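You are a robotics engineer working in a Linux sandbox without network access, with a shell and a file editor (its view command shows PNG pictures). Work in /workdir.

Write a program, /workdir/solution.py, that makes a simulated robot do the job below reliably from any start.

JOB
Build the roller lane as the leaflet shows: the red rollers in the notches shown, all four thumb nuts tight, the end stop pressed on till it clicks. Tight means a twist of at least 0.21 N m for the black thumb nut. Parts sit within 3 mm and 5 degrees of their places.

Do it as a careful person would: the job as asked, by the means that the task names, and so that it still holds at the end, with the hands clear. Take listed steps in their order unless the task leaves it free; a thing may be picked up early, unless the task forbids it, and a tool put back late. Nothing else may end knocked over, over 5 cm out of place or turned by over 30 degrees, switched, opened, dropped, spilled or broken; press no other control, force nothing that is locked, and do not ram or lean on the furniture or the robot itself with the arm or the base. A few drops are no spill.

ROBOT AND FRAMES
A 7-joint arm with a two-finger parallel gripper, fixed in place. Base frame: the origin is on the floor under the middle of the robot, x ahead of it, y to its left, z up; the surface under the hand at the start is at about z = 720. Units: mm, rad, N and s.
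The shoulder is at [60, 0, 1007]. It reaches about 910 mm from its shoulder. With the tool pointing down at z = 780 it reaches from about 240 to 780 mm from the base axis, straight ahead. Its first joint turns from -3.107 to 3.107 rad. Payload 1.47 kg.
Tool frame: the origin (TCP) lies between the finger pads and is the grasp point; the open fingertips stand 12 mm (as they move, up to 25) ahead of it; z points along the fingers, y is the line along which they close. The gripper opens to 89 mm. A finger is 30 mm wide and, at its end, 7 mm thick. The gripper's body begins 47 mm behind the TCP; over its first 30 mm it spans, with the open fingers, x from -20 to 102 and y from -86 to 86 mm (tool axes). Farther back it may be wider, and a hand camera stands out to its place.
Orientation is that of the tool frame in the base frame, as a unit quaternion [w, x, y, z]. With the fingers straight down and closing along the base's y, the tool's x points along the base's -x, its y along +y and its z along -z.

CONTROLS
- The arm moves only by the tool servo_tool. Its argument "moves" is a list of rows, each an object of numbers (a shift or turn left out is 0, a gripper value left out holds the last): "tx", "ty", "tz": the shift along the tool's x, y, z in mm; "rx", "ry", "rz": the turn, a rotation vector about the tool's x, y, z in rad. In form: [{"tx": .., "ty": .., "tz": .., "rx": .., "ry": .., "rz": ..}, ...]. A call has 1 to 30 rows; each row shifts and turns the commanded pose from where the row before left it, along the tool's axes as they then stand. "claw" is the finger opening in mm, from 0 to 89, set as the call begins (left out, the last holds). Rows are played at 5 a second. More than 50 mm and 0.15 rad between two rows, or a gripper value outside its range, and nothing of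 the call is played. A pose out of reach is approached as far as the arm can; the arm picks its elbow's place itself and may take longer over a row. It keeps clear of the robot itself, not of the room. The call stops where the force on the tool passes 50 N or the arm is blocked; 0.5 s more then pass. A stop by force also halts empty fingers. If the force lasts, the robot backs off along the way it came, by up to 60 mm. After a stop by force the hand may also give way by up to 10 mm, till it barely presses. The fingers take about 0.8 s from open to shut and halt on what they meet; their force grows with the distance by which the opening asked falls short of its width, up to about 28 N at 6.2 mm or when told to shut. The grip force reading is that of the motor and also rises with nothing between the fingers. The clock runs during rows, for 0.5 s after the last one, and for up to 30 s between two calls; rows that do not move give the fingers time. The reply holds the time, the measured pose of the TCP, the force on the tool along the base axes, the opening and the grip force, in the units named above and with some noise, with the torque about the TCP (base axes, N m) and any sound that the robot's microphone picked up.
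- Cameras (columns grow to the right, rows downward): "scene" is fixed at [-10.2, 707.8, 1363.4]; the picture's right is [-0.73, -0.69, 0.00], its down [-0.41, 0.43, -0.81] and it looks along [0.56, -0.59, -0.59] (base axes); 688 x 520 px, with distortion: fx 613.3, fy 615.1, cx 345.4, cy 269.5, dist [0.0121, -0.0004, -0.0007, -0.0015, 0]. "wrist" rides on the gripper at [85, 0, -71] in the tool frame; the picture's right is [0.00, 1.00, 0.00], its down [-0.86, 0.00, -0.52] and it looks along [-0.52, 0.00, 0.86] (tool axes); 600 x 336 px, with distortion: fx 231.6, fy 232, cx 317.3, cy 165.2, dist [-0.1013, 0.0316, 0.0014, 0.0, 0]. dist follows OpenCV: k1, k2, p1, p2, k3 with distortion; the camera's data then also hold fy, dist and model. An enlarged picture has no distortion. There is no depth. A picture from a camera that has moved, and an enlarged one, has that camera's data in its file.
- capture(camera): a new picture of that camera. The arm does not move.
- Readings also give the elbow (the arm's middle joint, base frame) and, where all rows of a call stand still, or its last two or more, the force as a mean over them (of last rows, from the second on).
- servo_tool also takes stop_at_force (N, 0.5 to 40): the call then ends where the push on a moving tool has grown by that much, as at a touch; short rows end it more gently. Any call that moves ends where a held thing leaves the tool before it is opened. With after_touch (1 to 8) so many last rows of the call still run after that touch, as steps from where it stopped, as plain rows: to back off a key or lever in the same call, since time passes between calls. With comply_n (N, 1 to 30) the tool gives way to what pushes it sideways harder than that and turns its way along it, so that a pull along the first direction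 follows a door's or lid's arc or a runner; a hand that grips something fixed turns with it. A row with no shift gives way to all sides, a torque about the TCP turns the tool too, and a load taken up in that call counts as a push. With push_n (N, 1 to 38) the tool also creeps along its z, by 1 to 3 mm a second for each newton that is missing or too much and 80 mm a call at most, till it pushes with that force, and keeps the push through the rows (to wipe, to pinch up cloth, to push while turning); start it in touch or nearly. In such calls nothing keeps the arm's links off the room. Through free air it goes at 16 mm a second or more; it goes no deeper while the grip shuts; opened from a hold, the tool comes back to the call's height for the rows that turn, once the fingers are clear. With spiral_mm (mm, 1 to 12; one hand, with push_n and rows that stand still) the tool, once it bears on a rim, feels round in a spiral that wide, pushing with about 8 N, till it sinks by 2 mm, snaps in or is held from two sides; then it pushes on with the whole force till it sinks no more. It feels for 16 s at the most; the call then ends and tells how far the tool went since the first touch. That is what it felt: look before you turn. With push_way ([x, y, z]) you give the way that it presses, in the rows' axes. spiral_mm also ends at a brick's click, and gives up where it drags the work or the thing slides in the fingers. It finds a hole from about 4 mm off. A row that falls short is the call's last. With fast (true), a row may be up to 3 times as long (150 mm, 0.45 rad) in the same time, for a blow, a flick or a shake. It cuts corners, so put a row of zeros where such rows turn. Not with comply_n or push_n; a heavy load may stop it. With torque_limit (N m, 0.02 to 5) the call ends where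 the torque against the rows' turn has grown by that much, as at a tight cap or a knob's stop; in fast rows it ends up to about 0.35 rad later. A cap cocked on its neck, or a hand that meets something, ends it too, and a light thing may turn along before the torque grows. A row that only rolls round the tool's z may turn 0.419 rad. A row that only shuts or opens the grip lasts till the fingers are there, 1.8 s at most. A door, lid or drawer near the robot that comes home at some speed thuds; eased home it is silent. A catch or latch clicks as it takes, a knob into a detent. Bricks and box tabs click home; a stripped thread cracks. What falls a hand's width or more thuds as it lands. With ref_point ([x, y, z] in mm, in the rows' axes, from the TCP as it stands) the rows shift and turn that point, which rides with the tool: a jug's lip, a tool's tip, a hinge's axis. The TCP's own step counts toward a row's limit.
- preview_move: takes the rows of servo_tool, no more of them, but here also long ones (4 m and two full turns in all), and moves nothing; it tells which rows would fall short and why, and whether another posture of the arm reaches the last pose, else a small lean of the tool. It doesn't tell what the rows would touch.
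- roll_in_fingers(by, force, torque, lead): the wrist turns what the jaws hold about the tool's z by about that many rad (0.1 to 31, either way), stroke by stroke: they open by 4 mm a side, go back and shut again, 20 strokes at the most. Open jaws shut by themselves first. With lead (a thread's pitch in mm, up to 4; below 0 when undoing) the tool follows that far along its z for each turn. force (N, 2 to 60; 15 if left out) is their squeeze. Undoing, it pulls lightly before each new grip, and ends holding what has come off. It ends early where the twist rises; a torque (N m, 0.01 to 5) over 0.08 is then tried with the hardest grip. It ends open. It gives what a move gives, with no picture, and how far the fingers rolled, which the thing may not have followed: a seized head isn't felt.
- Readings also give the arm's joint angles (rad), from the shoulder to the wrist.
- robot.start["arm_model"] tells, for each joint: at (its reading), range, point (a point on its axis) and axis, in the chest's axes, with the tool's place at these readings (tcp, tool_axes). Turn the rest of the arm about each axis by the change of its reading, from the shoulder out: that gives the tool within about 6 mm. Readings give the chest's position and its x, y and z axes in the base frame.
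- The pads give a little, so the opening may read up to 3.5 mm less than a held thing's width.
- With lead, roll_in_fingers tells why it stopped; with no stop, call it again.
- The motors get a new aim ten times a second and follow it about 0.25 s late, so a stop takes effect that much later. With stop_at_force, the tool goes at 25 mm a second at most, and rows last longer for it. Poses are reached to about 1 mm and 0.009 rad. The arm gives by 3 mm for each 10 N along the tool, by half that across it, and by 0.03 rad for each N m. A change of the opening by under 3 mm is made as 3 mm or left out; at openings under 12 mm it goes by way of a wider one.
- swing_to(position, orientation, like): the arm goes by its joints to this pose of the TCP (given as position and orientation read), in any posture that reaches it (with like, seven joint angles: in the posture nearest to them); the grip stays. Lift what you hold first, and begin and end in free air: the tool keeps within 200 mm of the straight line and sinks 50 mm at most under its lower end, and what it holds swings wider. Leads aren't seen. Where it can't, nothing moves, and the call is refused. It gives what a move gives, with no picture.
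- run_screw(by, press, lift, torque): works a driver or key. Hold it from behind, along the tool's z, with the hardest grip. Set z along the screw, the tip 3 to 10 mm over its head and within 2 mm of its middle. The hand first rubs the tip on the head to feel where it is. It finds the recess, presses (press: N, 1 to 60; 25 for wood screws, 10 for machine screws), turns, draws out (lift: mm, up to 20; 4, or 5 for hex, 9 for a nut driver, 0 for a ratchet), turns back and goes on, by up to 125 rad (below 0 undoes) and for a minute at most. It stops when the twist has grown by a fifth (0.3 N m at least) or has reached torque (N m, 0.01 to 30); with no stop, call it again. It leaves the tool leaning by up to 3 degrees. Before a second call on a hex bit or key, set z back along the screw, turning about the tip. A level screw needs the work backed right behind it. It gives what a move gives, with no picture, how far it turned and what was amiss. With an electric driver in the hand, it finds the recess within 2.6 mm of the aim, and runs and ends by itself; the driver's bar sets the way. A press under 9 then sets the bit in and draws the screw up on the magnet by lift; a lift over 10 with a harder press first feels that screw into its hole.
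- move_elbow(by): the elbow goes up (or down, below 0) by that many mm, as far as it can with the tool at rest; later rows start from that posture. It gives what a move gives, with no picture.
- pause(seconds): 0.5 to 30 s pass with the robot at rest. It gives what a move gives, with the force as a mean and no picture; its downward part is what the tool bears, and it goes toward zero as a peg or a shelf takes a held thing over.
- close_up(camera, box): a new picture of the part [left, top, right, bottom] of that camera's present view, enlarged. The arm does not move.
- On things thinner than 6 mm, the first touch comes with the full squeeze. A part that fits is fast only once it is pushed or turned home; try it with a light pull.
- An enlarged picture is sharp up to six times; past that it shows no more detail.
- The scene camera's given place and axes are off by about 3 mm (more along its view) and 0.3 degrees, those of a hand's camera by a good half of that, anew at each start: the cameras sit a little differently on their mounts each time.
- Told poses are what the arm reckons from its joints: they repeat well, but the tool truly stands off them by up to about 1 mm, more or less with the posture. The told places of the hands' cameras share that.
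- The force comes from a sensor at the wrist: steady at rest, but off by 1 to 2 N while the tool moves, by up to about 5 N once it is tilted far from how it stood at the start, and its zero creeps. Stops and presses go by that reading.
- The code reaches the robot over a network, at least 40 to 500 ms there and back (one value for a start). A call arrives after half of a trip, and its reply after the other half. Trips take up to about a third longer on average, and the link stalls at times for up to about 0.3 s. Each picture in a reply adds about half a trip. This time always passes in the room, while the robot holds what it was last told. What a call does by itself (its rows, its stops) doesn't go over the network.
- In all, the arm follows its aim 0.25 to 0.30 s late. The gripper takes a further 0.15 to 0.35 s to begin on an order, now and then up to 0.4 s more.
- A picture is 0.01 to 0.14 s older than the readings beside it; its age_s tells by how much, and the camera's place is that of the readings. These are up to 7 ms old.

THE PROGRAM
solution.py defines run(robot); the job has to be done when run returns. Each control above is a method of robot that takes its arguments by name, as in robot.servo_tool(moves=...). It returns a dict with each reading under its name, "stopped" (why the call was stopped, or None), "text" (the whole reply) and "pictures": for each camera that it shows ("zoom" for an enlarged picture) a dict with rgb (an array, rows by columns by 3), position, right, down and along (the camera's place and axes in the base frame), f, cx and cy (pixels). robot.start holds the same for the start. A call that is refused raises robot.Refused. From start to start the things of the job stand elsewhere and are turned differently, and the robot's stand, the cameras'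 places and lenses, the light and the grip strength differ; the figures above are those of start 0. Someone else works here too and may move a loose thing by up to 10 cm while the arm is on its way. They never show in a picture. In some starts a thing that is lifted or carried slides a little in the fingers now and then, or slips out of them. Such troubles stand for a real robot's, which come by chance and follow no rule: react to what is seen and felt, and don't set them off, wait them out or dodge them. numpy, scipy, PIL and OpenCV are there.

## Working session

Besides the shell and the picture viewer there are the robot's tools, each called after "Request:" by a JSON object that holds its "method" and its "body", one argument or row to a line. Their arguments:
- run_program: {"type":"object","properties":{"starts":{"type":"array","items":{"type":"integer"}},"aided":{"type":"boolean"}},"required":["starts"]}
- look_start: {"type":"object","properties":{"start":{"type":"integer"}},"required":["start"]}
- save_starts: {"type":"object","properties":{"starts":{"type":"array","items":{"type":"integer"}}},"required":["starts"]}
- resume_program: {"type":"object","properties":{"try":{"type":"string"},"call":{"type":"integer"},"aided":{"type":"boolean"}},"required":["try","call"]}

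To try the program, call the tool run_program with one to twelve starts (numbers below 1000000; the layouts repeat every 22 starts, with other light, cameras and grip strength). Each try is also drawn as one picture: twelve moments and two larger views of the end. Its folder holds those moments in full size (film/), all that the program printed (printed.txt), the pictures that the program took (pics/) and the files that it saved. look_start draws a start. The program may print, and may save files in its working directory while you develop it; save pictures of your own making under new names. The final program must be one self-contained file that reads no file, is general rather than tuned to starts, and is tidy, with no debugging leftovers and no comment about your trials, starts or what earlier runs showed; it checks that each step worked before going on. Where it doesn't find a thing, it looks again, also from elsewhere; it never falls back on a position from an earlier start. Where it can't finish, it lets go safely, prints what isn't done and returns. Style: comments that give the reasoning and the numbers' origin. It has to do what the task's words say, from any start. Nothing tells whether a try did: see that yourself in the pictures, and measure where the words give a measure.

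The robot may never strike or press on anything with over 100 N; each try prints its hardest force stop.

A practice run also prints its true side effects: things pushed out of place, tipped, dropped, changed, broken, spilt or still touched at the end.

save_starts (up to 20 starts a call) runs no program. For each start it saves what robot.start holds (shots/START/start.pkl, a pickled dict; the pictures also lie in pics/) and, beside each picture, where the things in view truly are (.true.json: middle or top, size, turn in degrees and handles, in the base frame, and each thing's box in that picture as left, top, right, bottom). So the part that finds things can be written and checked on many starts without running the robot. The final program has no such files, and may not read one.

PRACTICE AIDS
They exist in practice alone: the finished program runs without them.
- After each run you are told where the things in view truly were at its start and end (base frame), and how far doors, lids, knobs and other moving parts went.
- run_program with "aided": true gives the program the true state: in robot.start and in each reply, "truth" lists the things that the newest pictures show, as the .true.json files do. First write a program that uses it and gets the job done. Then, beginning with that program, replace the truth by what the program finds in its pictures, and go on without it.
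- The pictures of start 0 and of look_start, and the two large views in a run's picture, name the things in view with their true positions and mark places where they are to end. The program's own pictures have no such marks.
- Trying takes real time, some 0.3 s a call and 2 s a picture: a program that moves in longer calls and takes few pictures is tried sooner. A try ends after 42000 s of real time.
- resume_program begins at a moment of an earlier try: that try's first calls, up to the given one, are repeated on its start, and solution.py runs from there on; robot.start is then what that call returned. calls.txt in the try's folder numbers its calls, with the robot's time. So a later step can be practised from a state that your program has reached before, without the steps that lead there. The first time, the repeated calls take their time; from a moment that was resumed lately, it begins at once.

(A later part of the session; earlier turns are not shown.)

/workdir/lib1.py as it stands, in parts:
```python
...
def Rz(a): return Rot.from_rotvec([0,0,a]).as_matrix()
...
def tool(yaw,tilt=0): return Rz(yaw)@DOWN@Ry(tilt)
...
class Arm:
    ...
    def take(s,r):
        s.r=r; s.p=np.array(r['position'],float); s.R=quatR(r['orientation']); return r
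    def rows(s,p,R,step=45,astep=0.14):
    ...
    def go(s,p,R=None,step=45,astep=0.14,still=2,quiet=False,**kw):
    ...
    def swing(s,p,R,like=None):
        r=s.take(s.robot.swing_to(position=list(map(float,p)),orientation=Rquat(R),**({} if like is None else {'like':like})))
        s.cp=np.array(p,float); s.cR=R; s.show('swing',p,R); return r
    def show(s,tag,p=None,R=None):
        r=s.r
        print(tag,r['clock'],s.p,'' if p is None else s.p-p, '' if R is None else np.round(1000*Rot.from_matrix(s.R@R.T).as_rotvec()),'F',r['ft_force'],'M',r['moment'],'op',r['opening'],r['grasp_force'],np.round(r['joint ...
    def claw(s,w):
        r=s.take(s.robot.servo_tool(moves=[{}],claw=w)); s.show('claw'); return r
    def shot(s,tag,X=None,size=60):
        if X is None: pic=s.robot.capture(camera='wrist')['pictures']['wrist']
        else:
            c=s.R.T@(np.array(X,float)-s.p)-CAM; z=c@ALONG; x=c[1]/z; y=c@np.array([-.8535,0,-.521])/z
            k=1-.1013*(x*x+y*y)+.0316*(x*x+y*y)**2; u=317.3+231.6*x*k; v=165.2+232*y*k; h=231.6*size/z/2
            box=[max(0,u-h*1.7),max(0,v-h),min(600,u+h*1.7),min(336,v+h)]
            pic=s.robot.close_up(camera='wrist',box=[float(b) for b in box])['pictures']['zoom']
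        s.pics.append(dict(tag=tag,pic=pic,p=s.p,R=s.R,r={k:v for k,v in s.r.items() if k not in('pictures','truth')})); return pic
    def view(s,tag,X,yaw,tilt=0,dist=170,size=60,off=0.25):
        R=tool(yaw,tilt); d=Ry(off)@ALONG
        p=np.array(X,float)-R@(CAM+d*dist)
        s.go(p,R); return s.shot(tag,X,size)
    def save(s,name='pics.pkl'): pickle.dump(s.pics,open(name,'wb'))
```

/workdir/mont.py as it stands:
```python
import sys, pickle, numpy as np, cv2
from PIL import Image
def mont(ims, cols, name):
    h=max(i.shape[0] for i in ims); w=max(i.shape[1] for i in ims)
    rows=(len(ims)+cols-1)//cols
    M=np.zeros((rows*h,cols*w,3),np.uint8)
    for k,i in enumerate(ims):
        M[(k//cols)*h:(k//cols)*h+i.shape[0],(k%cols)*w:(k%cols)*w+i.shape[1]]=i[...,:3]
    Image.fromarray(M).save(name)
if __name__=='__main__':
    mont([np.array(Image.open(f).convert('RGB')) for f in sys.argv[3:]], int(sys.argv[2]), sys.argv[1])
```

View /workdir/v/a.png

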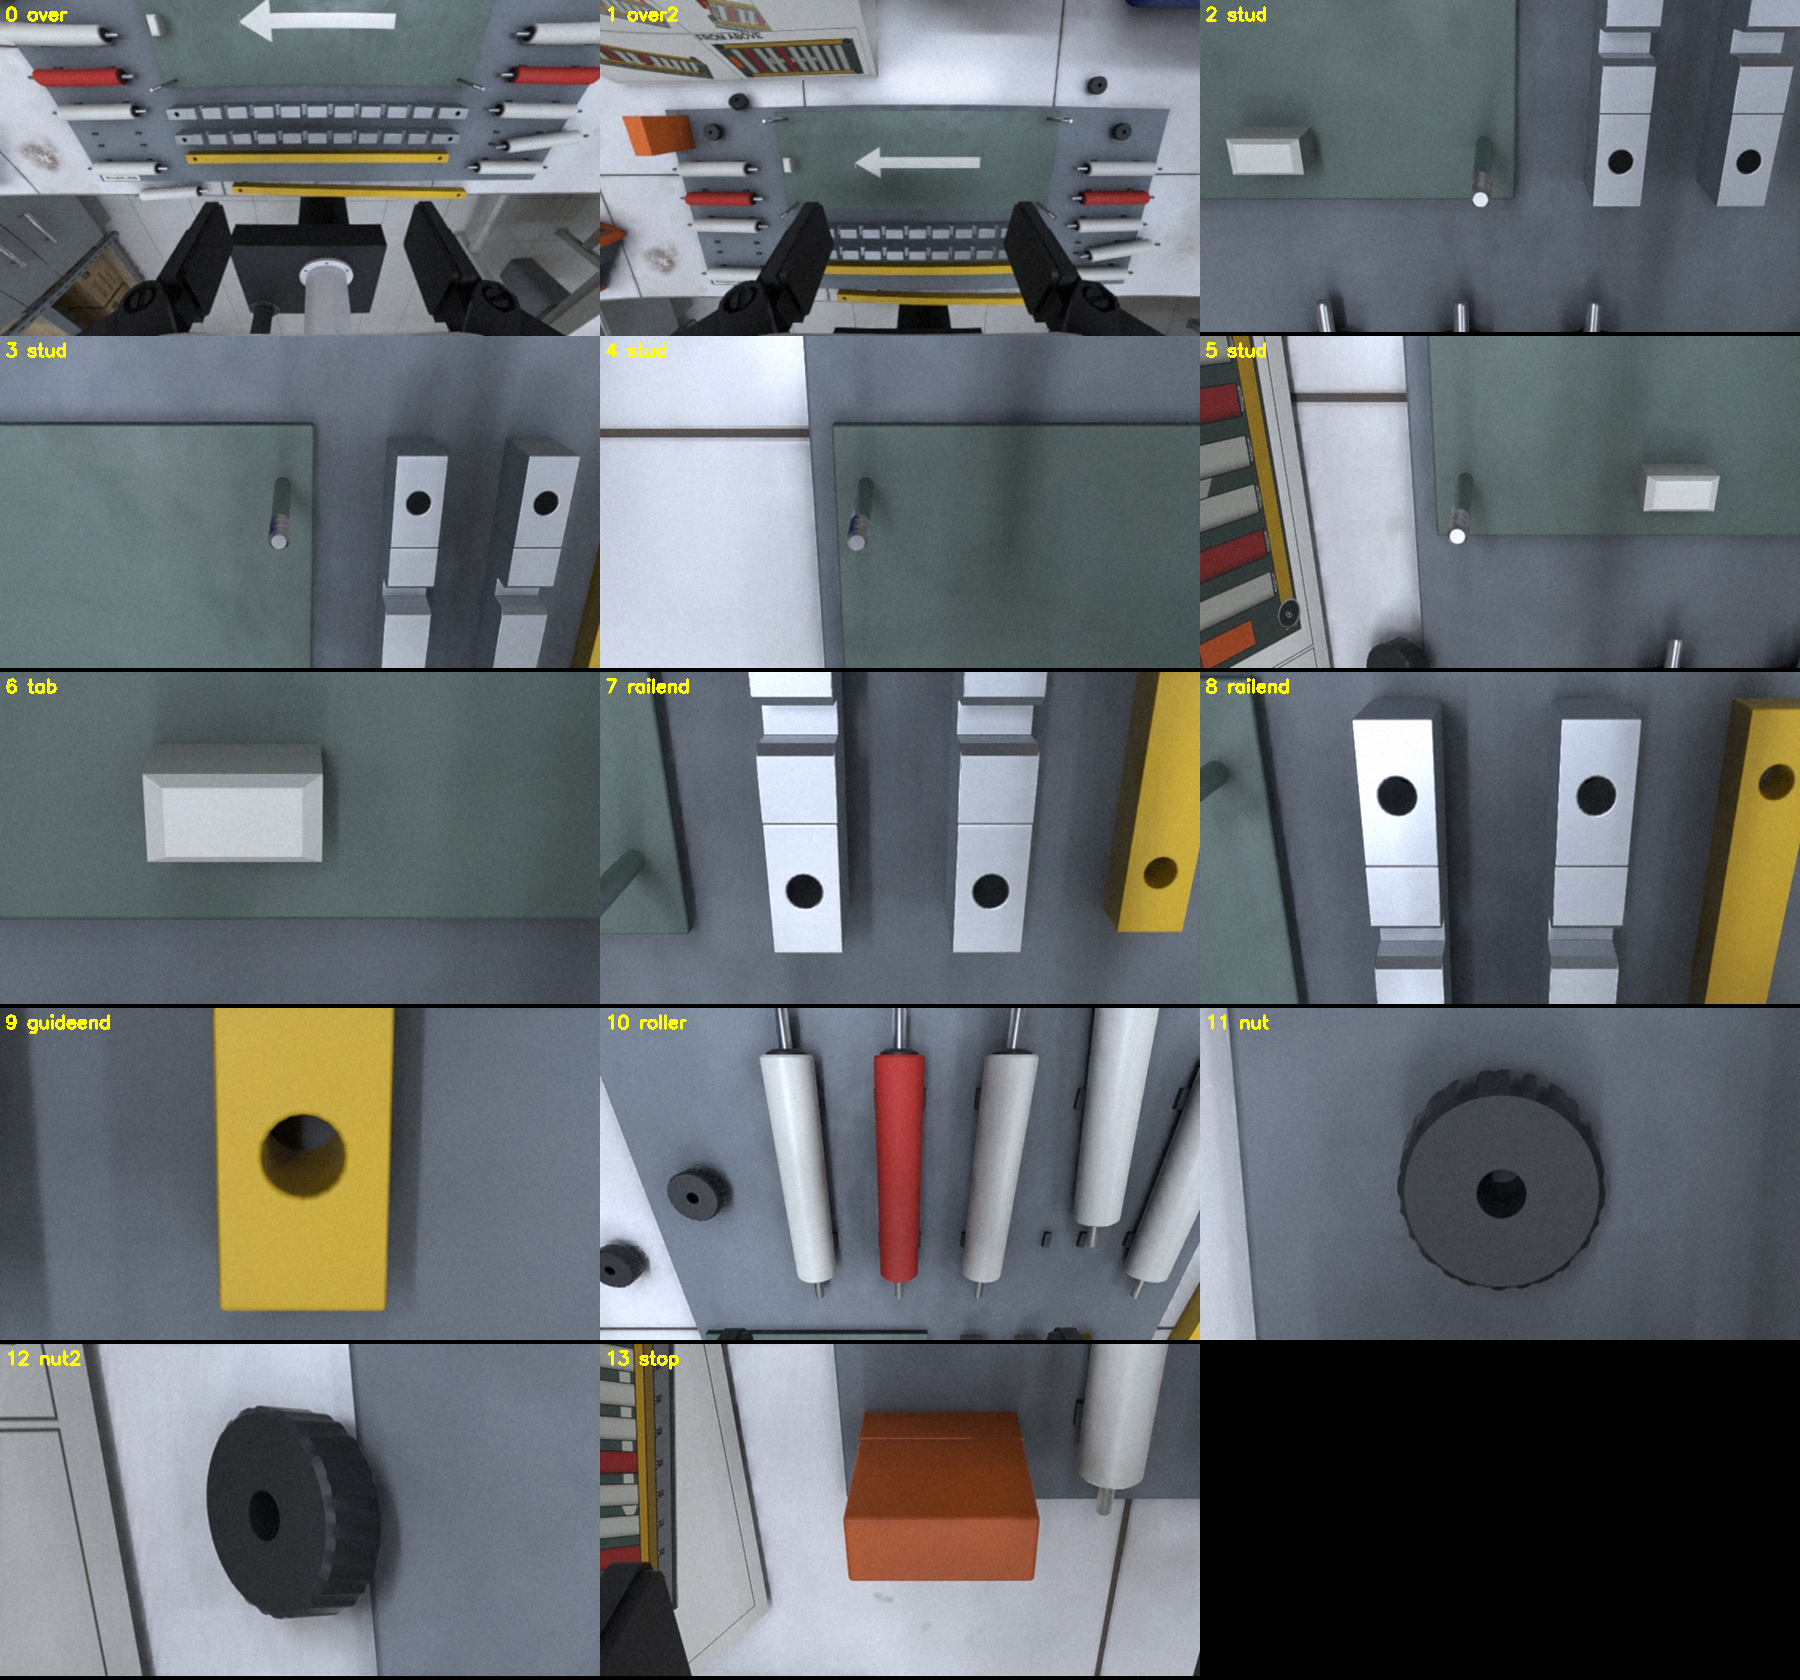

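View /workdir/v/b.png

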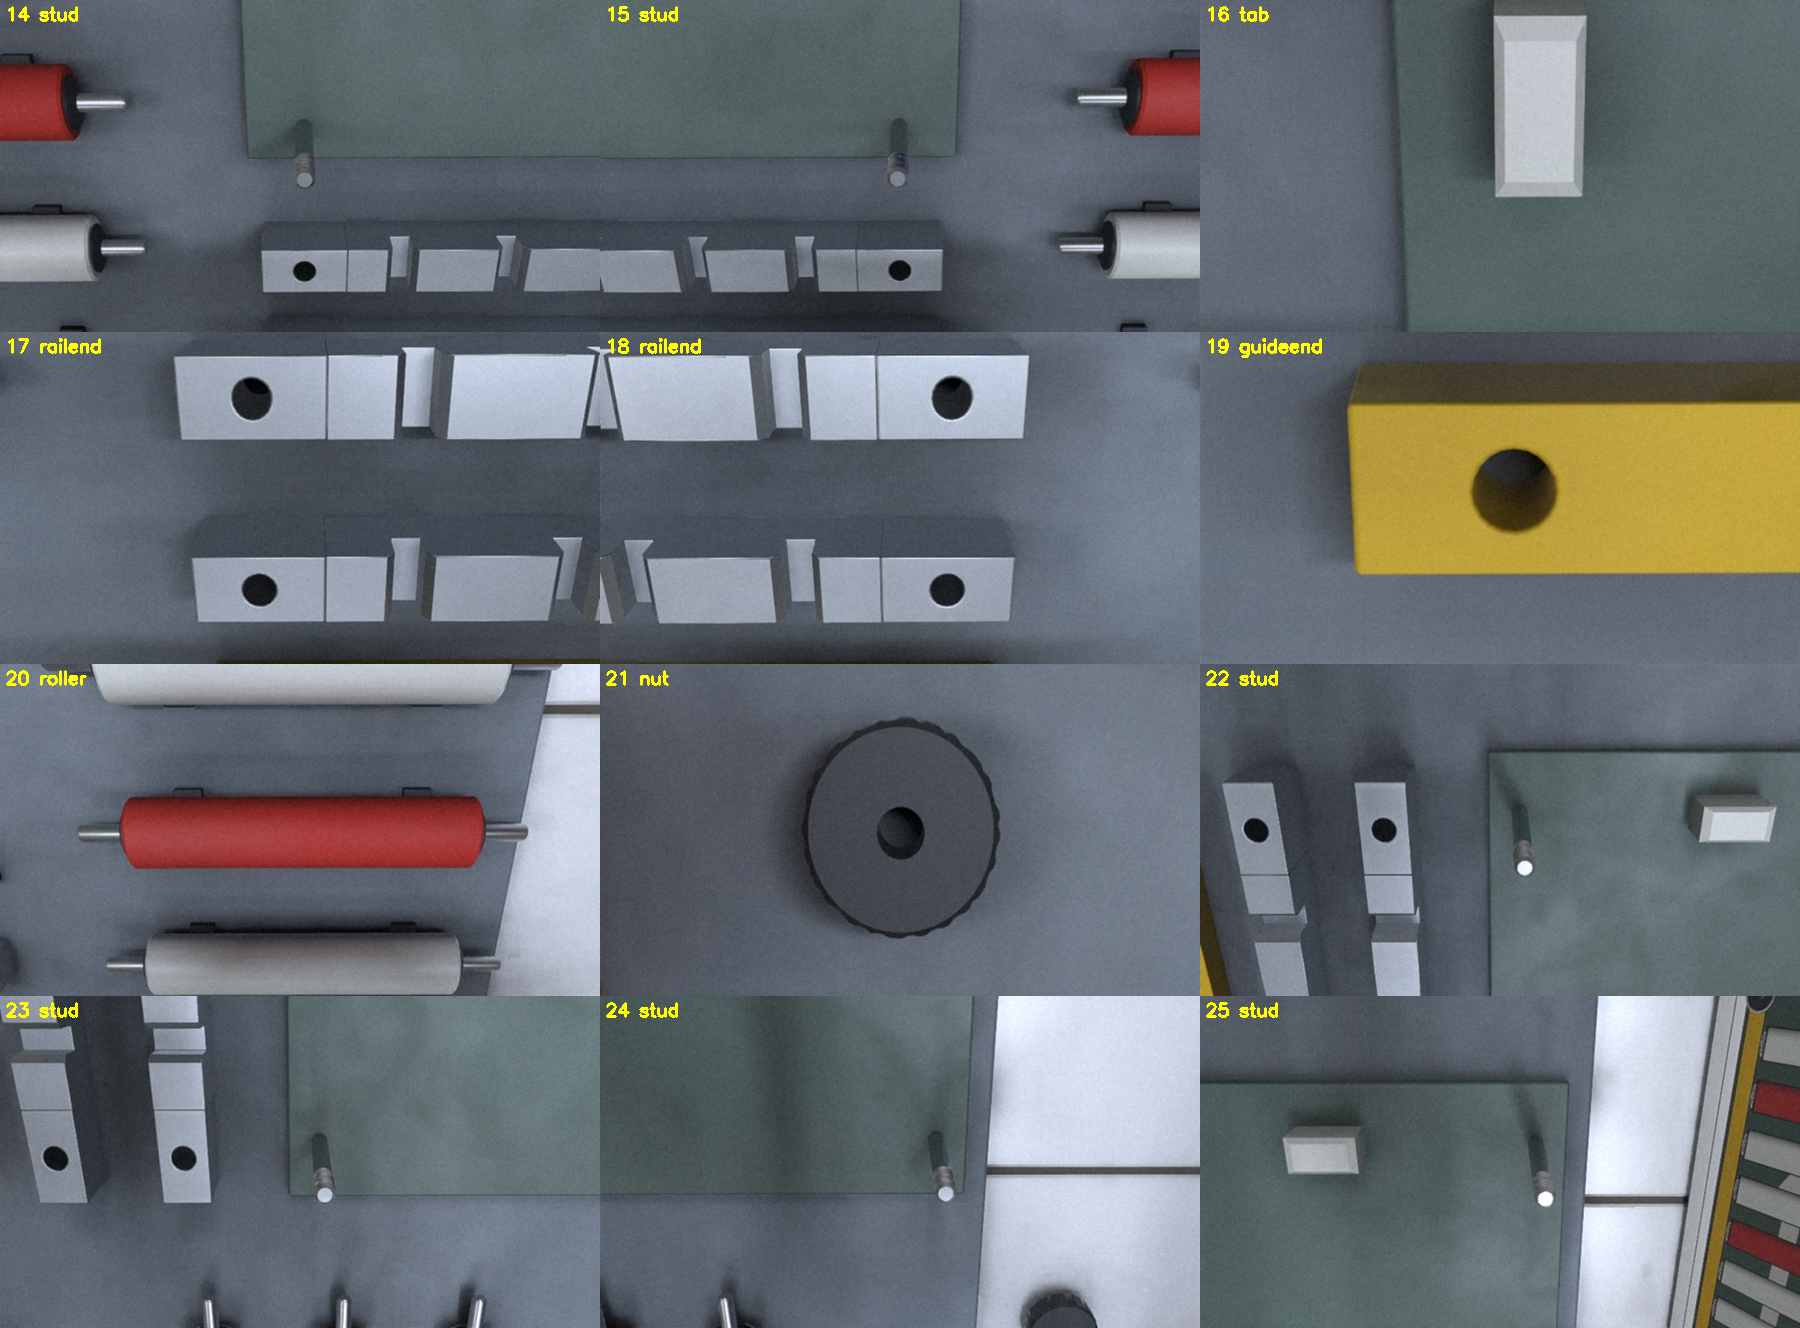

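```bash
cd /workdir; cat > ba0.py <<'EOF'
import pickle,numpy as np
from scipy.optimize import least_squares
from lib1 import *
P=pickle.load(open('runs/005_start0/pics.pkl','rb'))
O={2:dict(Snp=(280,199),Cnp=(314,198),r1p=(420,161),r2p=(548,161),tabA=(27,175),tabB=(103,175),Bnp=(283,142)),
3:dict(Snm=(279,206),Cnm=(314,88),r1m=(418,166),r2m=(545,166)),
4:dict(Sfm=(256,206),Cfm=(233,88)),5:dict(Sfp=(257,200),Cfp=(237,198)),
6:dict(tabA=(147,189),tabB=(322,189),tabC=(323,101),tabD=(142,101),ttA=(164,184),ttB=(302,184),ttC=(303,115),ttD=(162,115)),
7:dict(r1p=(204,219),r2p=(390,219),gp=(560,200)),8:dict(r1m=(197,123),r2m=(396,123),gm=(576,109)),9:dict(gp=(303,148)),
11:dict(nut=(301,185)),14:dict(Snp=(305,179),Cnp=(248,157),r1p=(304,271)),15:dict(Snm=(297,178),Cnm=(355,156),r1m=(299,270)),
16:dict(tabA=(294,16),tabB=(296,196),tabC=(382,196),tabD=(386,16),ttA=(304,41),ttB=(305,182),ttC=(374,182),ttD=(376,41)),
17:dict(r1p=(251,66),r2p=(259,257)),18:dict(r1m=(352,66),r2m=(347,257)),19:dict(gp=(314,157)),21:dict(nut=(300,169)),
22:dict(Snp=(324,203),Cnp=(289,88),r1p=(184,166),r2p=(55,166)),23:dict(Snm=(324,198),Cnm=(290,198),r1m=(183,162),r2m=(55,162)),
24:dict(Sfm=(346,197),Cfm=(364,197)),25:dict(Sfp=(345,202),Cfp=(368,87))}
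cnt={}
for o in O.values():
    for n in o: cnt[n]=cnt.get(n,0)+1
names=sorted(n for n in cnt if cnt[n]>1)
def cam(i,h):
    c=P[i]['pic']; C=np.array([c['right'],c['down'],c['along']]).T
    return c['position']+C@h[:3], C@Rot.from_rotvec(h[3:6]).as_matrix(), c
def proj(i,h,X):
    p,C,c=cam(i,h); x=(X-p)@C; return x[...,:2]/x[...,2:]*c['f']+[c['cx'],c['cy']]
def back(i,h,uv,z):
    p,C,c=cam(i,h); d=C@[(uv[0]-c['cx'])/c['f'],(uv[1]-c['cy'])/c['f'],1]; return p+d*(z-p[2])/d[2]
def res(v):
    r=[proj(i,v,v[6+3*names.index(n):][:3])-uv for i,o in O.items() for n,uv in o.items() if n in names]
    r.append([(v[6+3*names.index(n)+2]-754)*3 for n in ('r1p','r2p','r1m','r2m')])
    return np.concatenate(r)
v=np.zeros(6+3*len(names))
for i,o in O.items():
    for n,uv in o.items():
        if n in names: v[6+3*names.index(n):][:3]=back(i,v,uv,750)
s=least_squares(res,v,loss='soft_l1'); h=s.x[:6]
if __name__=='__main__':
    print(h[:3],h[3:]*1000,np.std(s.fun))
    for k,n in enumerate(names): print(n,s.x[6+3*k:][:3])
    print('hole',back(9,h,(261,148),742)-back(9,h,(346,148),742), back(17,h,(231,66),754)-back(17,h,(272,66),754))
    print('nut',back(21,h,(277,169),742)-back(21,h,(324,169),742), back(21,h,(207,169),742)-back(21,h,(394,169),742),back(21,h,(202,169),741)-back(21,h,(400,169),741))
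    print('rail',[back(17,h,(u,66),754) for u in (178,327,397,450,588)],[back(17,h,(u,16),746) for u in (402,434)])
    print('roller',[back(20,h,(u,169),738) for u in (78,120,485,528)],[back(20,h,(u,133),748) for u in (128,477)],back(20,h,(100,160),738)-back(20,h,(100,177),738))
    for z in (790,796,802,806): print(z,[back(13,h,u,z) for u in ((244,174),(439,174),(434,236),(249,236))])
    print([back(13,h,u,726) for u in ((265,69),(417,69))])
    print('mat',back(4,h,(205,10),726),back(13,h,(500,154),726))
EOF
python3 ba0.py
```

```text
[-0.85  0.95  1.11] [-3.93  0.97  5.16] 0.7447360480111036
Cfm [ 656.1  -205.04  732.32]
Cfp [655.98 244.4  732.64]
Cnm [ 492.76 -204.96  731.67]
Cnp [493.1  244.51 732.5 ]
Sfm [ 645.7  -185.03  790.46]
Sfp [645.29 225.07 790.36]
Snm [ 503.38 -185.03  790.05]
Snp [503.35 225.01 789.9 ]
gp [377.43 225.1  741.81]
nut [627.31 352.06 743.2 ]
r1m [ 459.44 -185.06  753.93]
r1p [459.4  225.03 754.11]
r2m [ 418.53 -184.95  753.87]
r2p [418.47 225.14 754.08]
tabA [585.95 230.98 748.66]
tabB [562.65 231.04 748.42]
tabC [562.53 219.47 748.19]
tabD [585.86 219.43 748.38]
ttA [583.35 229.74 750.45]
ttB [565.23 229.78 750.29]
ttC [565.14 220.69 750.31]
ttD [583.21 220.73 750.2 ]
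hole [ 7.8  -0.02  0.  ] [0.05 8.13 0.  ]
nut [0.03 6.61 0.  ] [ 0.12 26.3   0.  ] [ 0.12 27.98  0.  ]
rail [array([459.37, 239.47, 754.  ]), array([459.18, 209.94, 754.  ]), array([459.09, 196.04, 754.  ]), array([459.02, 185.51, 754.  ]), array([458.85, 158.03, 754.  ])] [array([467.25, 194.62, 746.  ]), array([467.21, 188.15, 746.  ])]
roller [array([ 513.75, -242.66,  738.  ]), array([ 513.67, -257.15,  738.  ]), array([ 513. , -383.4,  738. ]), array([ 512.92, -398.33,  738.  ])] [array([ 528.08, -265.01,  748.  ]), array([ 527.52, -375.61,  748.  ])] [ 5.91 -1.15  0.  ]
790 [array([655.25, 401.95, 790.  ]), array([599.44, 402.19, 790.  ]), array([599.18, 425.67, 790.  ]), array([655.54, 425.4 , 790.  ])]
796 [array([654.19, 397.47, 796.  ]), array([600.56, 397.71, 796.  ]), array([600.32, 420.27, 796.  ]), array([654.47, 420.01, 796.  ])]
802 [array([653.13, 393.  , 802.  ]), array([601.69, 393.23, 802.  ]), array([601.45, 414.86, 802.  ]), array([653.39, 414.61, 802.  ])]
806 [array([652.42, 390.02, 806.  ]), array([602.44, 390.24, 806.  ]), array([602.21, 411.26, 806.  ]), array([652.67, 411.02, 806.  ])]
[array([655.16, 401.67, 726.  ]), array([599.17, 401.89, 726.  ])]
mat [ 664.07 -227.86  726.  ] [563.84 440.22 726.  ]
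```

```bash
cd /workdir; cat lib1.py > solution.py; cat >> solution.py <<'EOF'
def run(robot):
    a=Arm(robot); pi=np.pi
    sc=robot.start['pictures']['scene']
    def sshot(tag,X,size):
        c=np.array(X)-sc['position']; z=c@sc['along']; u=sc['cx']+sc['f']*(c@sc['right'])/z; v=sc['cy']+sc['f']*(c@sc['down'])/z; h=sc['f']*size/z/2
        pic=robot.close_up(camera='scene',box=[float(b) for b in (max(0,u-h),max(0,v-h),min(688,u+h),min(520,v+h))])['pictures']['zoom']
        a.pics.append(dict(tag=tag,pic=pic,p=a.p,R=a.R))
    a.swing([480,20,1000],tool(pi),like=[0,-.1,0,1.9,0,1.3,0])
    P=np.array([480,150,900.]); d=P+[0,0,60]-sc['position']; yaw=np.arctan2(d[1],d[0])+pi; tilt=np.arcsin(d[2]/np.linalg.norm(d))
    # camera side of the hand points away from the scene camera
    R=tool(yaw%(2*pi),-tilt)
    print(R.T@d/np.linalg.norm(d))
    a.go(P,R)
    for w in (89,50,30):
        a.claw(w); sshot('grip%d'%w,P-R[:,2]*50,220)
    a.go(P,R@Rz(-pi/2)); sshot('side',P-R[:,2]*80,300)
    a.go([560,100,950],tool(pi))
    a.go([600,200,930],tool(pi,.5),claw=89); a.shot('leaf')
    a.go([560,200,950],tool(pi,.9)); a.shot('leaf')
    a.go([560,200,950],tool(pi/2,0)); a.shot('leaf')
    a.go([620,100,950],tool(pi/2,0)); a.shot('leaf')
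    a.go([560,100,950],tool(pi))
    for yaw in (pi/2,pi,3*pi/2):
        a.view('arrow',[574,20,732],yaw,dist=240,size=190 if yaw!=pi else 170,off=.1)
    a.go([574,130,860],tool(pi/2),claw=20)
    a.go([574,180,800],tool(pi/2,-.6)); a.shot('nutside',[627,352,734],40);a.shot('rollerend',[565,300,738],40)
    a.go([574,130,860],tool(pi),claw=0)
    a.go([574,200,763],tool(pi),step=10,stop_at_force=5)
    a.go([574,225,763],tool(pi),step=2,stop_at_force=25)
    a.go([574,190,763],tool(pi),step=5)
    a.go([574,190,860],tool(pi),claw=89)
    a.view('arrow',[574,20,732],pi,dist=240,size=170,off=.1)
    a.save()
EOF
```

```text
(no output)
```

Request:
{"method": "run_program", "body": {
  "starts": [0]
}}

```text
start 0: the program ran to its end; ended at 69 s after 37 calls; force stops 0; side effects: none; picture: runs/006_start0/film.png
truly, at the start (base frame, mm): notched rail middle [459.0, 20.0, 740.0], turned -90.0 degrees; yellow guide middle [377.0, 20.0, 734.0], turned -90.0 degrees; notched rail middle [418.0, 20.0, 740.0], turned -90.0 degrees; yellow guide middle [300.0, -44.0, 728.0], turned -92.0 degrees; white roller middle [461.0, 360.0, 738.0], turned -90.0 degrees; red brake roller middle [513.0, -320.0, 738.0], turned -90.0 degrees; white roller middle [357.0, 360.0, 738.0], turned -90.0 degrees; white roller middle [408.0, -357.0, 738.0], turned 99.0 degrees; red brake roller middle [513.0, 360.0, 738.0], turned -90.0 degrees; white roller middle [565.0, -320.0, 738.0], turned -90.0 degrees; white roller middle [298.0, 301.0, 732.0], turned 95.0 degrees; white roller middle [461.0, -320.0, 738.0], turned -90.0 degrees; white roller middle [565.0, 360.0, 738.0], turned -90.0 degrees; white roller middle [357.0, -320.0, 738.0], turned -90.0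 degrees; black thumb nut middle [672.0, 302.0, 731.0], turned -114.0 degrees; black thumb nut middle [627.0, 352.0, 734.0], turned -90.0 degrees
truly, at the end (base frame, mm): notched rail middle [459.0, 20.0, 740.0], turned -90.0 degrees; yellow guide middle [377.0, 20.0, 734.0], turned -90.0 degrees; notched rail middle [418.0, 20.0, 740.0], turned -90.0 degrees; yellow guide middle [300.0, -44.0, 728.0], turned -92.0 degrees; white roller middle [461.0, 360.0, 738.0], turned -90.0 degrees; red brake roller middle [513.0, -320.0, 738.0], turned -90.0 degrees; white roller middle [357.0, 360.0, 738.0], turned -90.0 degrees; white roller middle [408.0, -357.0, 738.0], turned 99.0 degrees; red brake roller middle [513.0, 360.0, 738.0], turned -90.0 degrees; white roller middle [565.0, -320.0, 738.0], turned -90.0 degrees; white roller middle [298.0, 301.0, 732.0], turned 95.0 degrees; white roller middle [461.0, -320.0, 738.0], turned -90.0 degrees; white roller middle [565.0, 360.0, 738.0], turned -90.0 degrees; white roller middle [357.0, -320.0, 738.0], turned -90.0 degrees; black thumb nut middle [672.0, 302.0, 731.0], turned -114.0 degrees; black thumb nut middle [627.0, 352.0, 734.0], turned -90.0 degrees
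 0.0] op 30.0 0.1 [-0.1  0.2  0.3  1.9 -0.1  1.1  0.2]  []
go 18.8 [599.9 199.8 929.6] [-0.1 -0.2 -0.4] [-2.  1.  1.] F [0.1, 0.1, 0.3] M [-0.01, 0.04, 0.0] op 88.8 0.1 [ 0.1  0.2  0.3  2.1 -0.5  0.4  0.8]  []
go 20.7 [559.9 200.1 950.1] [-0.1  0.1  0.1] [ 3. -0.  4.] F [-0.1, 0.3, 0.3] M [-0.03, 0.02, -0.04] op 88.8 0.1 [ 0.2 -0.   0.2  2.3 -1.7  0.3  2. ]  []
go 24.6 [559.9 200.1 949.7] [-0.1  0.1 -0.3] [ 3.  3. -3.] F [0.1, 0.1, 0.1] M [-0.01, 0.0, 0.01] op 88.8 0.0 [ 0.2  0.2  0.2  1.8 -0.1  1.1  2. ]  []
go 26.5 [619.8  99.7 949.9] [-0.2 -0.3 -0.1] [ 1.  1. -3.] F [0.0, 0.0, -0.1] M [-0.02, 0.01, -0.01] op 88.8 0.1 [ 0.   0.4  0.2  1.6 -0.1  1.2  1.8]  []
go 30.2 [560.   99.9 949.9] [ 0.  -0.1 -0.1] [-2.  0.  2.] F [0.1, 0.2, 0.2] M [-0.02, 0.03, 0.0] op 88.8 0.1 [-0.1  0.2  0.4  1.9 -0.1  1.1  0.2]  []
go 33.7 [573.8   0.8 877.8] [-0.2  -0.23 -0.2 ] [ 1.  4. -3.] F [0.3, -0.1, 0.0] M [0.01, 0.05, 0.01] op 88.8 0.0 [-0.1  0.2  0.1  2.  -0.   0.9  1.6]  []
go 37.4 [592.7  19.7 877.4] [-0.27 -0.3  -0.6 ] [-2.  4. -2.] F [0.0, -0.2, 0.3] M [0.02, 0.01, 0.0] op 88.8 0.2 [-0.3  0.3  0.4  1.9 -0.1  0.9  0.1]  []
go 41.1 [574.1  39.3 878.4] [0.1  0.33 0.4 ] [-3.  0. -3.] F [-0.1, -0.2, 0.2] M [0.03, -0.01, 0.0] op 88.8 0.2 [-0.5  0.3  0.6  2.  -0.2  0.9 -1.3]  []
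go 47.0 [573.8 129.6 859.3] [-0.2 -0.4 -0.7] [-4. -1. -1.] F [0.0, -0.1, 0.4] M [0.02, 0.0, -0.01] op 20.4 0.1 [ 0.1  0.3  0.2  2.  -0.1  0.9  1.9]  []
go 49.1 [573.5 180.1 799.7] [-0.5  0.1 -0.3] [-3.  3.  1.] F [0.5, -0.4, 0.0] M [0.07, 0.05, 0.03] op 20.4 0.1 [-0.3  0.5  0.5  2.   0.6  0.7  1.2]  []
go 53.0 [573.5 130.6 859.7] [-0.5  0.6 -0.3] [ 0.  0. -8.] F [0.0, 0.0, -0.3] M [0.0, 0.0, 0.0] op 0.0 22.4 [-0.2  0.4  0.5  1.9 -0.2  0.9  0.4]  []
go 58.9 [574.1 199.9 762.6] [ 0.1 -0.1 -0.4] [ 2. -0. -8.] F [-0.4, -0.5, 0.0] M [0.07, -0.05, 0.0] op 0.0 23.1 [-0.   0.6  0.4  1.9 -0.4  0.7  0.6]  []
go 62.6 [574.8 222.  763.2] [ 0.8 -3.   0.2] [ -2.   0. -10.] F [0.1, -3.9, 1.3] M [-0.02, 0.01, 0.02] op 0.0 23.1 [ 0.   0.6  0.4  1.8 -0.4  0.7  0.7]  []
go 65.1 [574.  189.7 762. ] [ 0.  -0.3 -1. ] [ 0.  2. -4.] F [0.4, 0.0, 0.0] M [0.0, 0.05, 0.0] op 0.0 22.3 [-0.   0.6  0.4  1.9 -0.4  0.7  0.6]  []
go 66.7 [573.8 190.  859.4] [-0.2  0.  -0.6] [-4.  2. -4.] F [0.3, -0.1, 0.0] M [0.01, 0.05, 0.0] op 88.4 0.1 [-0.1  0.4  0.5  1.9 -0.2  0.9  0.5]  []
go 68.6 [592.1  18.8 877.7] [-0.87 -1.2  -0.3 ] [ 0.  2. -4.] F [0.0, 0.0, -0.3] M [-0.01, 0.0, -0.01] op 88.4 0.2 [-0.3  0.3  0.4  1.9 -0.2  0.9  0.1]  []
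```

```bash
cd /workdir; cat > showp.py <<'EOF'
import pickle,cv2,sys
from mont import mont
P=pickle.load(open(sys.argv[1]+'/pics.pkl','rb'))
ims=[]
for i in (map(int,sys.argv[4:]) if sys.argv[4:] else range(len(P))):
    p=P[i]; im=p['pic']['rgb'].copy(); cv2.putText(im,f"{i} {p['tag']}",(5,20),0,.6,(255,255,0),2); ims.append(im)
print(len(P)); mont(ims,int(sys.argv[3]),sys.argv[2])
EOF
python3 showp.py runs/006_start0 v/a.png 2 0 1 2 3; python3 showp.py runs/006_start0 v/b.png 3 4 5 6 7 8 9 10 11 12 13
```

```text
14
14
```

View /workdir/v/a.png

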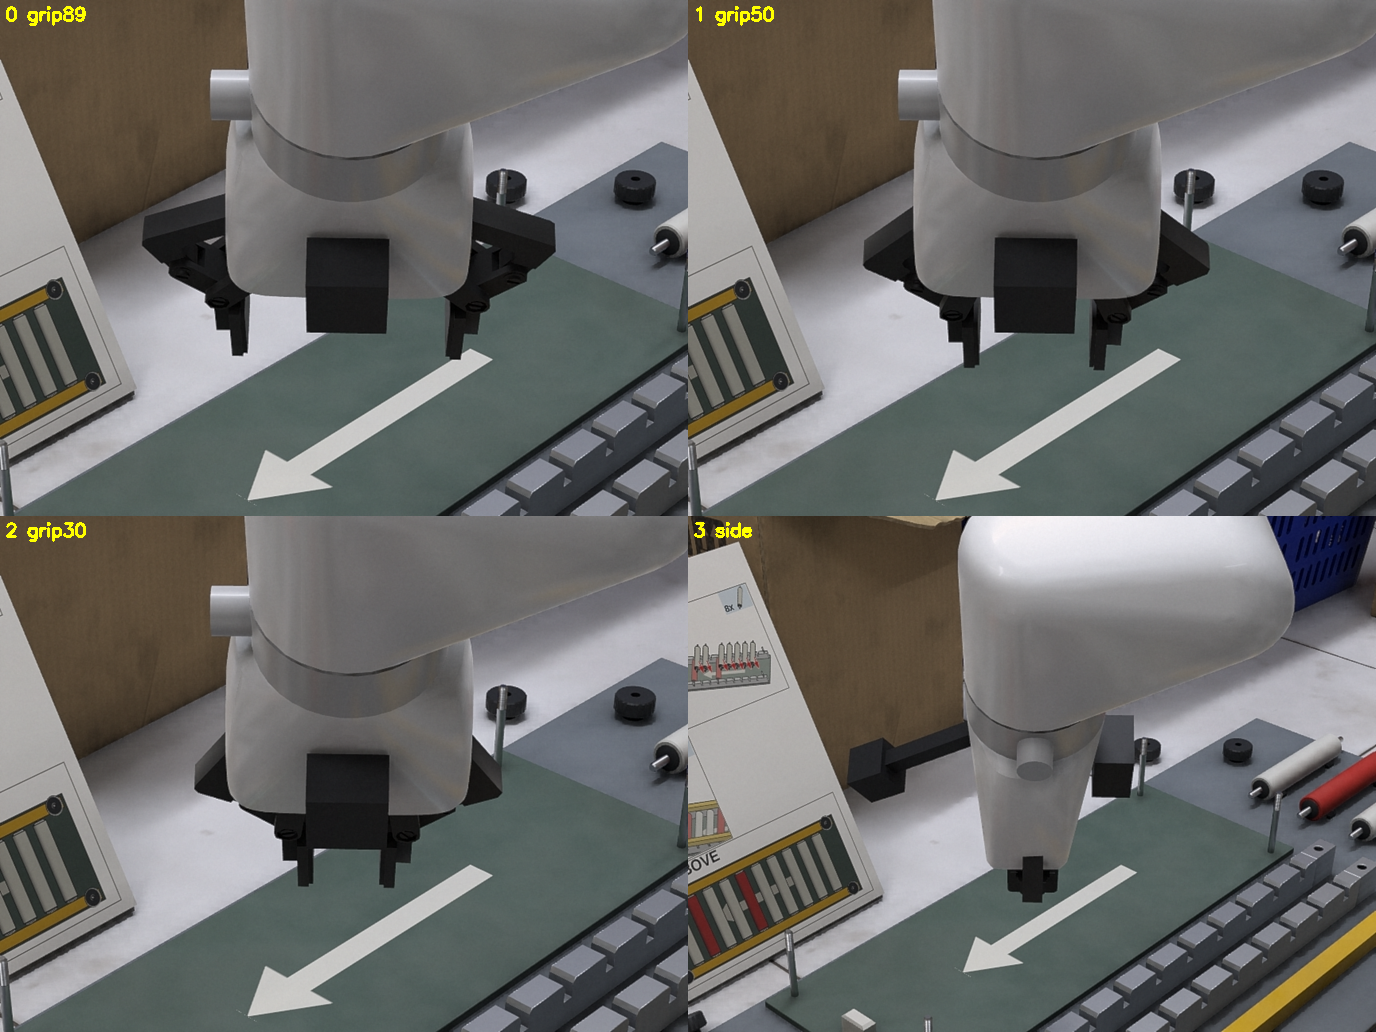

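View /workdir/v/b.png

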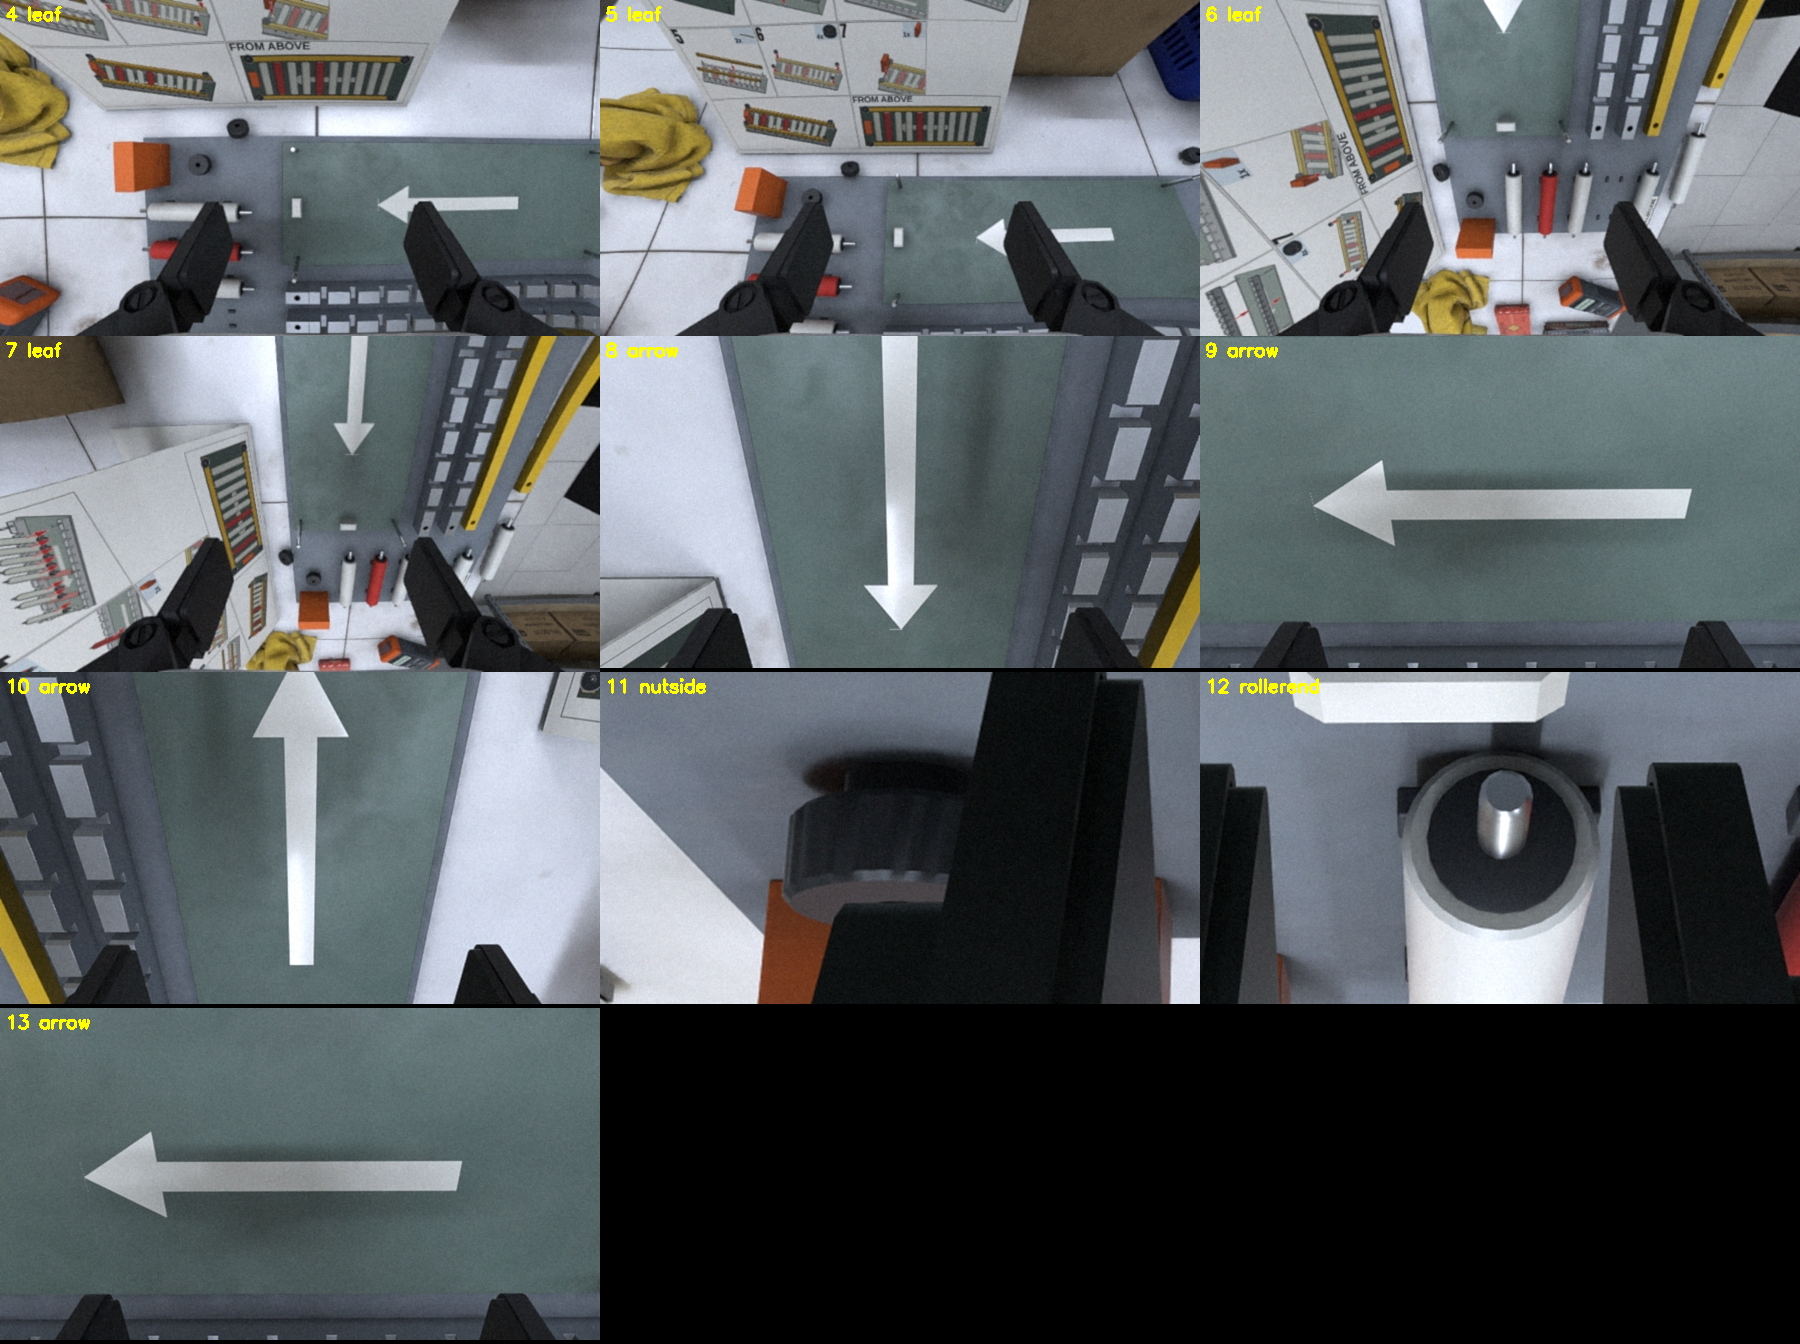

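```bash
cd /workdir; cat >> lib1.py <<'EOF'
    def settle(s,p,R):
        p=np.array(p,float)
        s.go(p+[0,0,3],R,quiet=True)
        for i in range(4):
            s.cp=s.p.copy(); s.cR=s.R.copy()
            s.go(p+[0,0,2*((i+1)%2)],R,quiet=True)
            if np.linalg.norm((s.p-p)[:2])<.35 and Rot.from_matrix(s.R@R.T).magnitude()<.0025: break
        s.show('settled %d'%i,p,R)
    def sshot(s,tag,X,size):
        sc=s.robot.start['pictures']['scene']
        c=np.array(X)-sc['position']; z=c@sc['along']; u=sc['cx']+sc['f']*(c@sc['right'])/z; v=sc['cy']+sc['f']*(c@sc['down'])/z; h=sc['f']*size/z/2
        pic=s.robot.close_up(camera='scene',box=[float(b) for b in (max(0,u-h),max(0,v-h),min(688,u+h),min(520,v+h))])['pictures']['zoom']
        s.pics.append(dict(tag=tag,pic=pic,p=s.p,R=s.R))
    def zoom(s,tag,box):
        pic=s.robot.close_up(camera='wrist',box=box)['pictures']['zoom']
        s.pics.append(dict(tag=tag,pic=pic,p=s.p,R=s.R))
EOF
cat lib1.py > solution.py; cat >> solution.py <<'EOF'
def run(robot):
    a=Arm(robot); pi=np.pi
    try: body(a,robot)
    finally: a.save()
def body(a,robot):
    pi=np.pi
    sc=robot.start['pictures']['scene']
    a.swing([480,20,1000],tool(pi),like=[0,-.1,0,1.9,0,1.3,0])
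    P=np.array([420,150,900.]); d=P+[0,0,60]-sc['position']; yaw=np.arctan2(d[1],d[0])+pi; tilt=np.arcsin(d[2]/np.linalg.norm(d))
    R=tool((yaw+pi)%(2*pi),-tilt)
    a.go(P,R,claw=40); a.sshot('grip40',P-R[:,2]*50,220)
    a.go(P,R@Rz(pi/2)); a.sshot('side',P-R[:,2]*80,300)
    a.go([480,20,900],tool(pi))
    R=tool(pi/2)
    def bar(x,top,h,X,seat):
        a.go([x,20,top+45],R,claw=28); a.settle([x,20,top+30],R)
        a.go([x,20,top+25-13],R,step=5,stop_at_force=5)
        a.claw(0)
        a.go([x,20,790+h+12+15],R,step=15); a.shot('held'); 
        a.go([X,20,790+h+12+10],R,step=30); a.settle([X,20,790+h+12+4],R)
        for z in (2,-1,-3,-6):
            a.go([X,20,790+h+12+z],R,step=1.5,stop_at_force=4)
        a.go([X,20,seat+h+12-2],R,step=4,stop_at_force=5)
        a.claw(28); a.go([X,20,860],R)
    bar(459.4,754,28,645.4,732)
    bar(418.5,754,28,503.4,732)
    a.go([513,360,800],R,claw=42); a.settle([513,360,780],R); a.go([513,360,755],R,step=5,stop_at_force=5); a.claw(0)
    a.go([513,360,830],R); a.shot('held'); a.zoom('held',[217,0,417,150])
    a.go([574.4,191,820],tool(pi)); a.settle([574.4,191,787],tool(pi)); a.shot('held'); a.zoom('held',[217,0,417,150])
    a.go([574.4,191,765],tool(pi),step=2,stop_at_force=4); a.claw(32); a.go([574.4,191,850],tool(pi)); a.shot('placed')
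    a.go([500,20,850],R)
    bar(377.4,742,16,503.4,760)
    R=tool(pi)
    a.go([627.3,352,830],R,claw=44); a.settle([627.3,352,775],R); a.go([627.3,352,757],R,step=5,stop_at_force=5); a.claw(0)
    a.go([627.3,352,850],R); a.zoom('nut',[267,160,367,250])
    a.go([503.4,225,850],R); a.settle([503.4,225,826],R); a.zoom('nut',[267,160,367,250]); a.sshot('nut',[503.4,225,790],80)
    a.go([503.4,225,812],R,step=1.5,stop_at_force=4); a.sshot('nut',[503.4,225,790],80)
    for i in range(4):
        r=a.take(robot.roll_in_fingers(by=31,lead=1,torque=0.28)); a.show('roll'); print(r['text'][-400:]); a.sshot('nut',[503.4,225,790],80)
EOF
cat > lastrun.sh <<'EOF'
ls -d runs/* | tail -1
EOF
```

```text
(no output)
```

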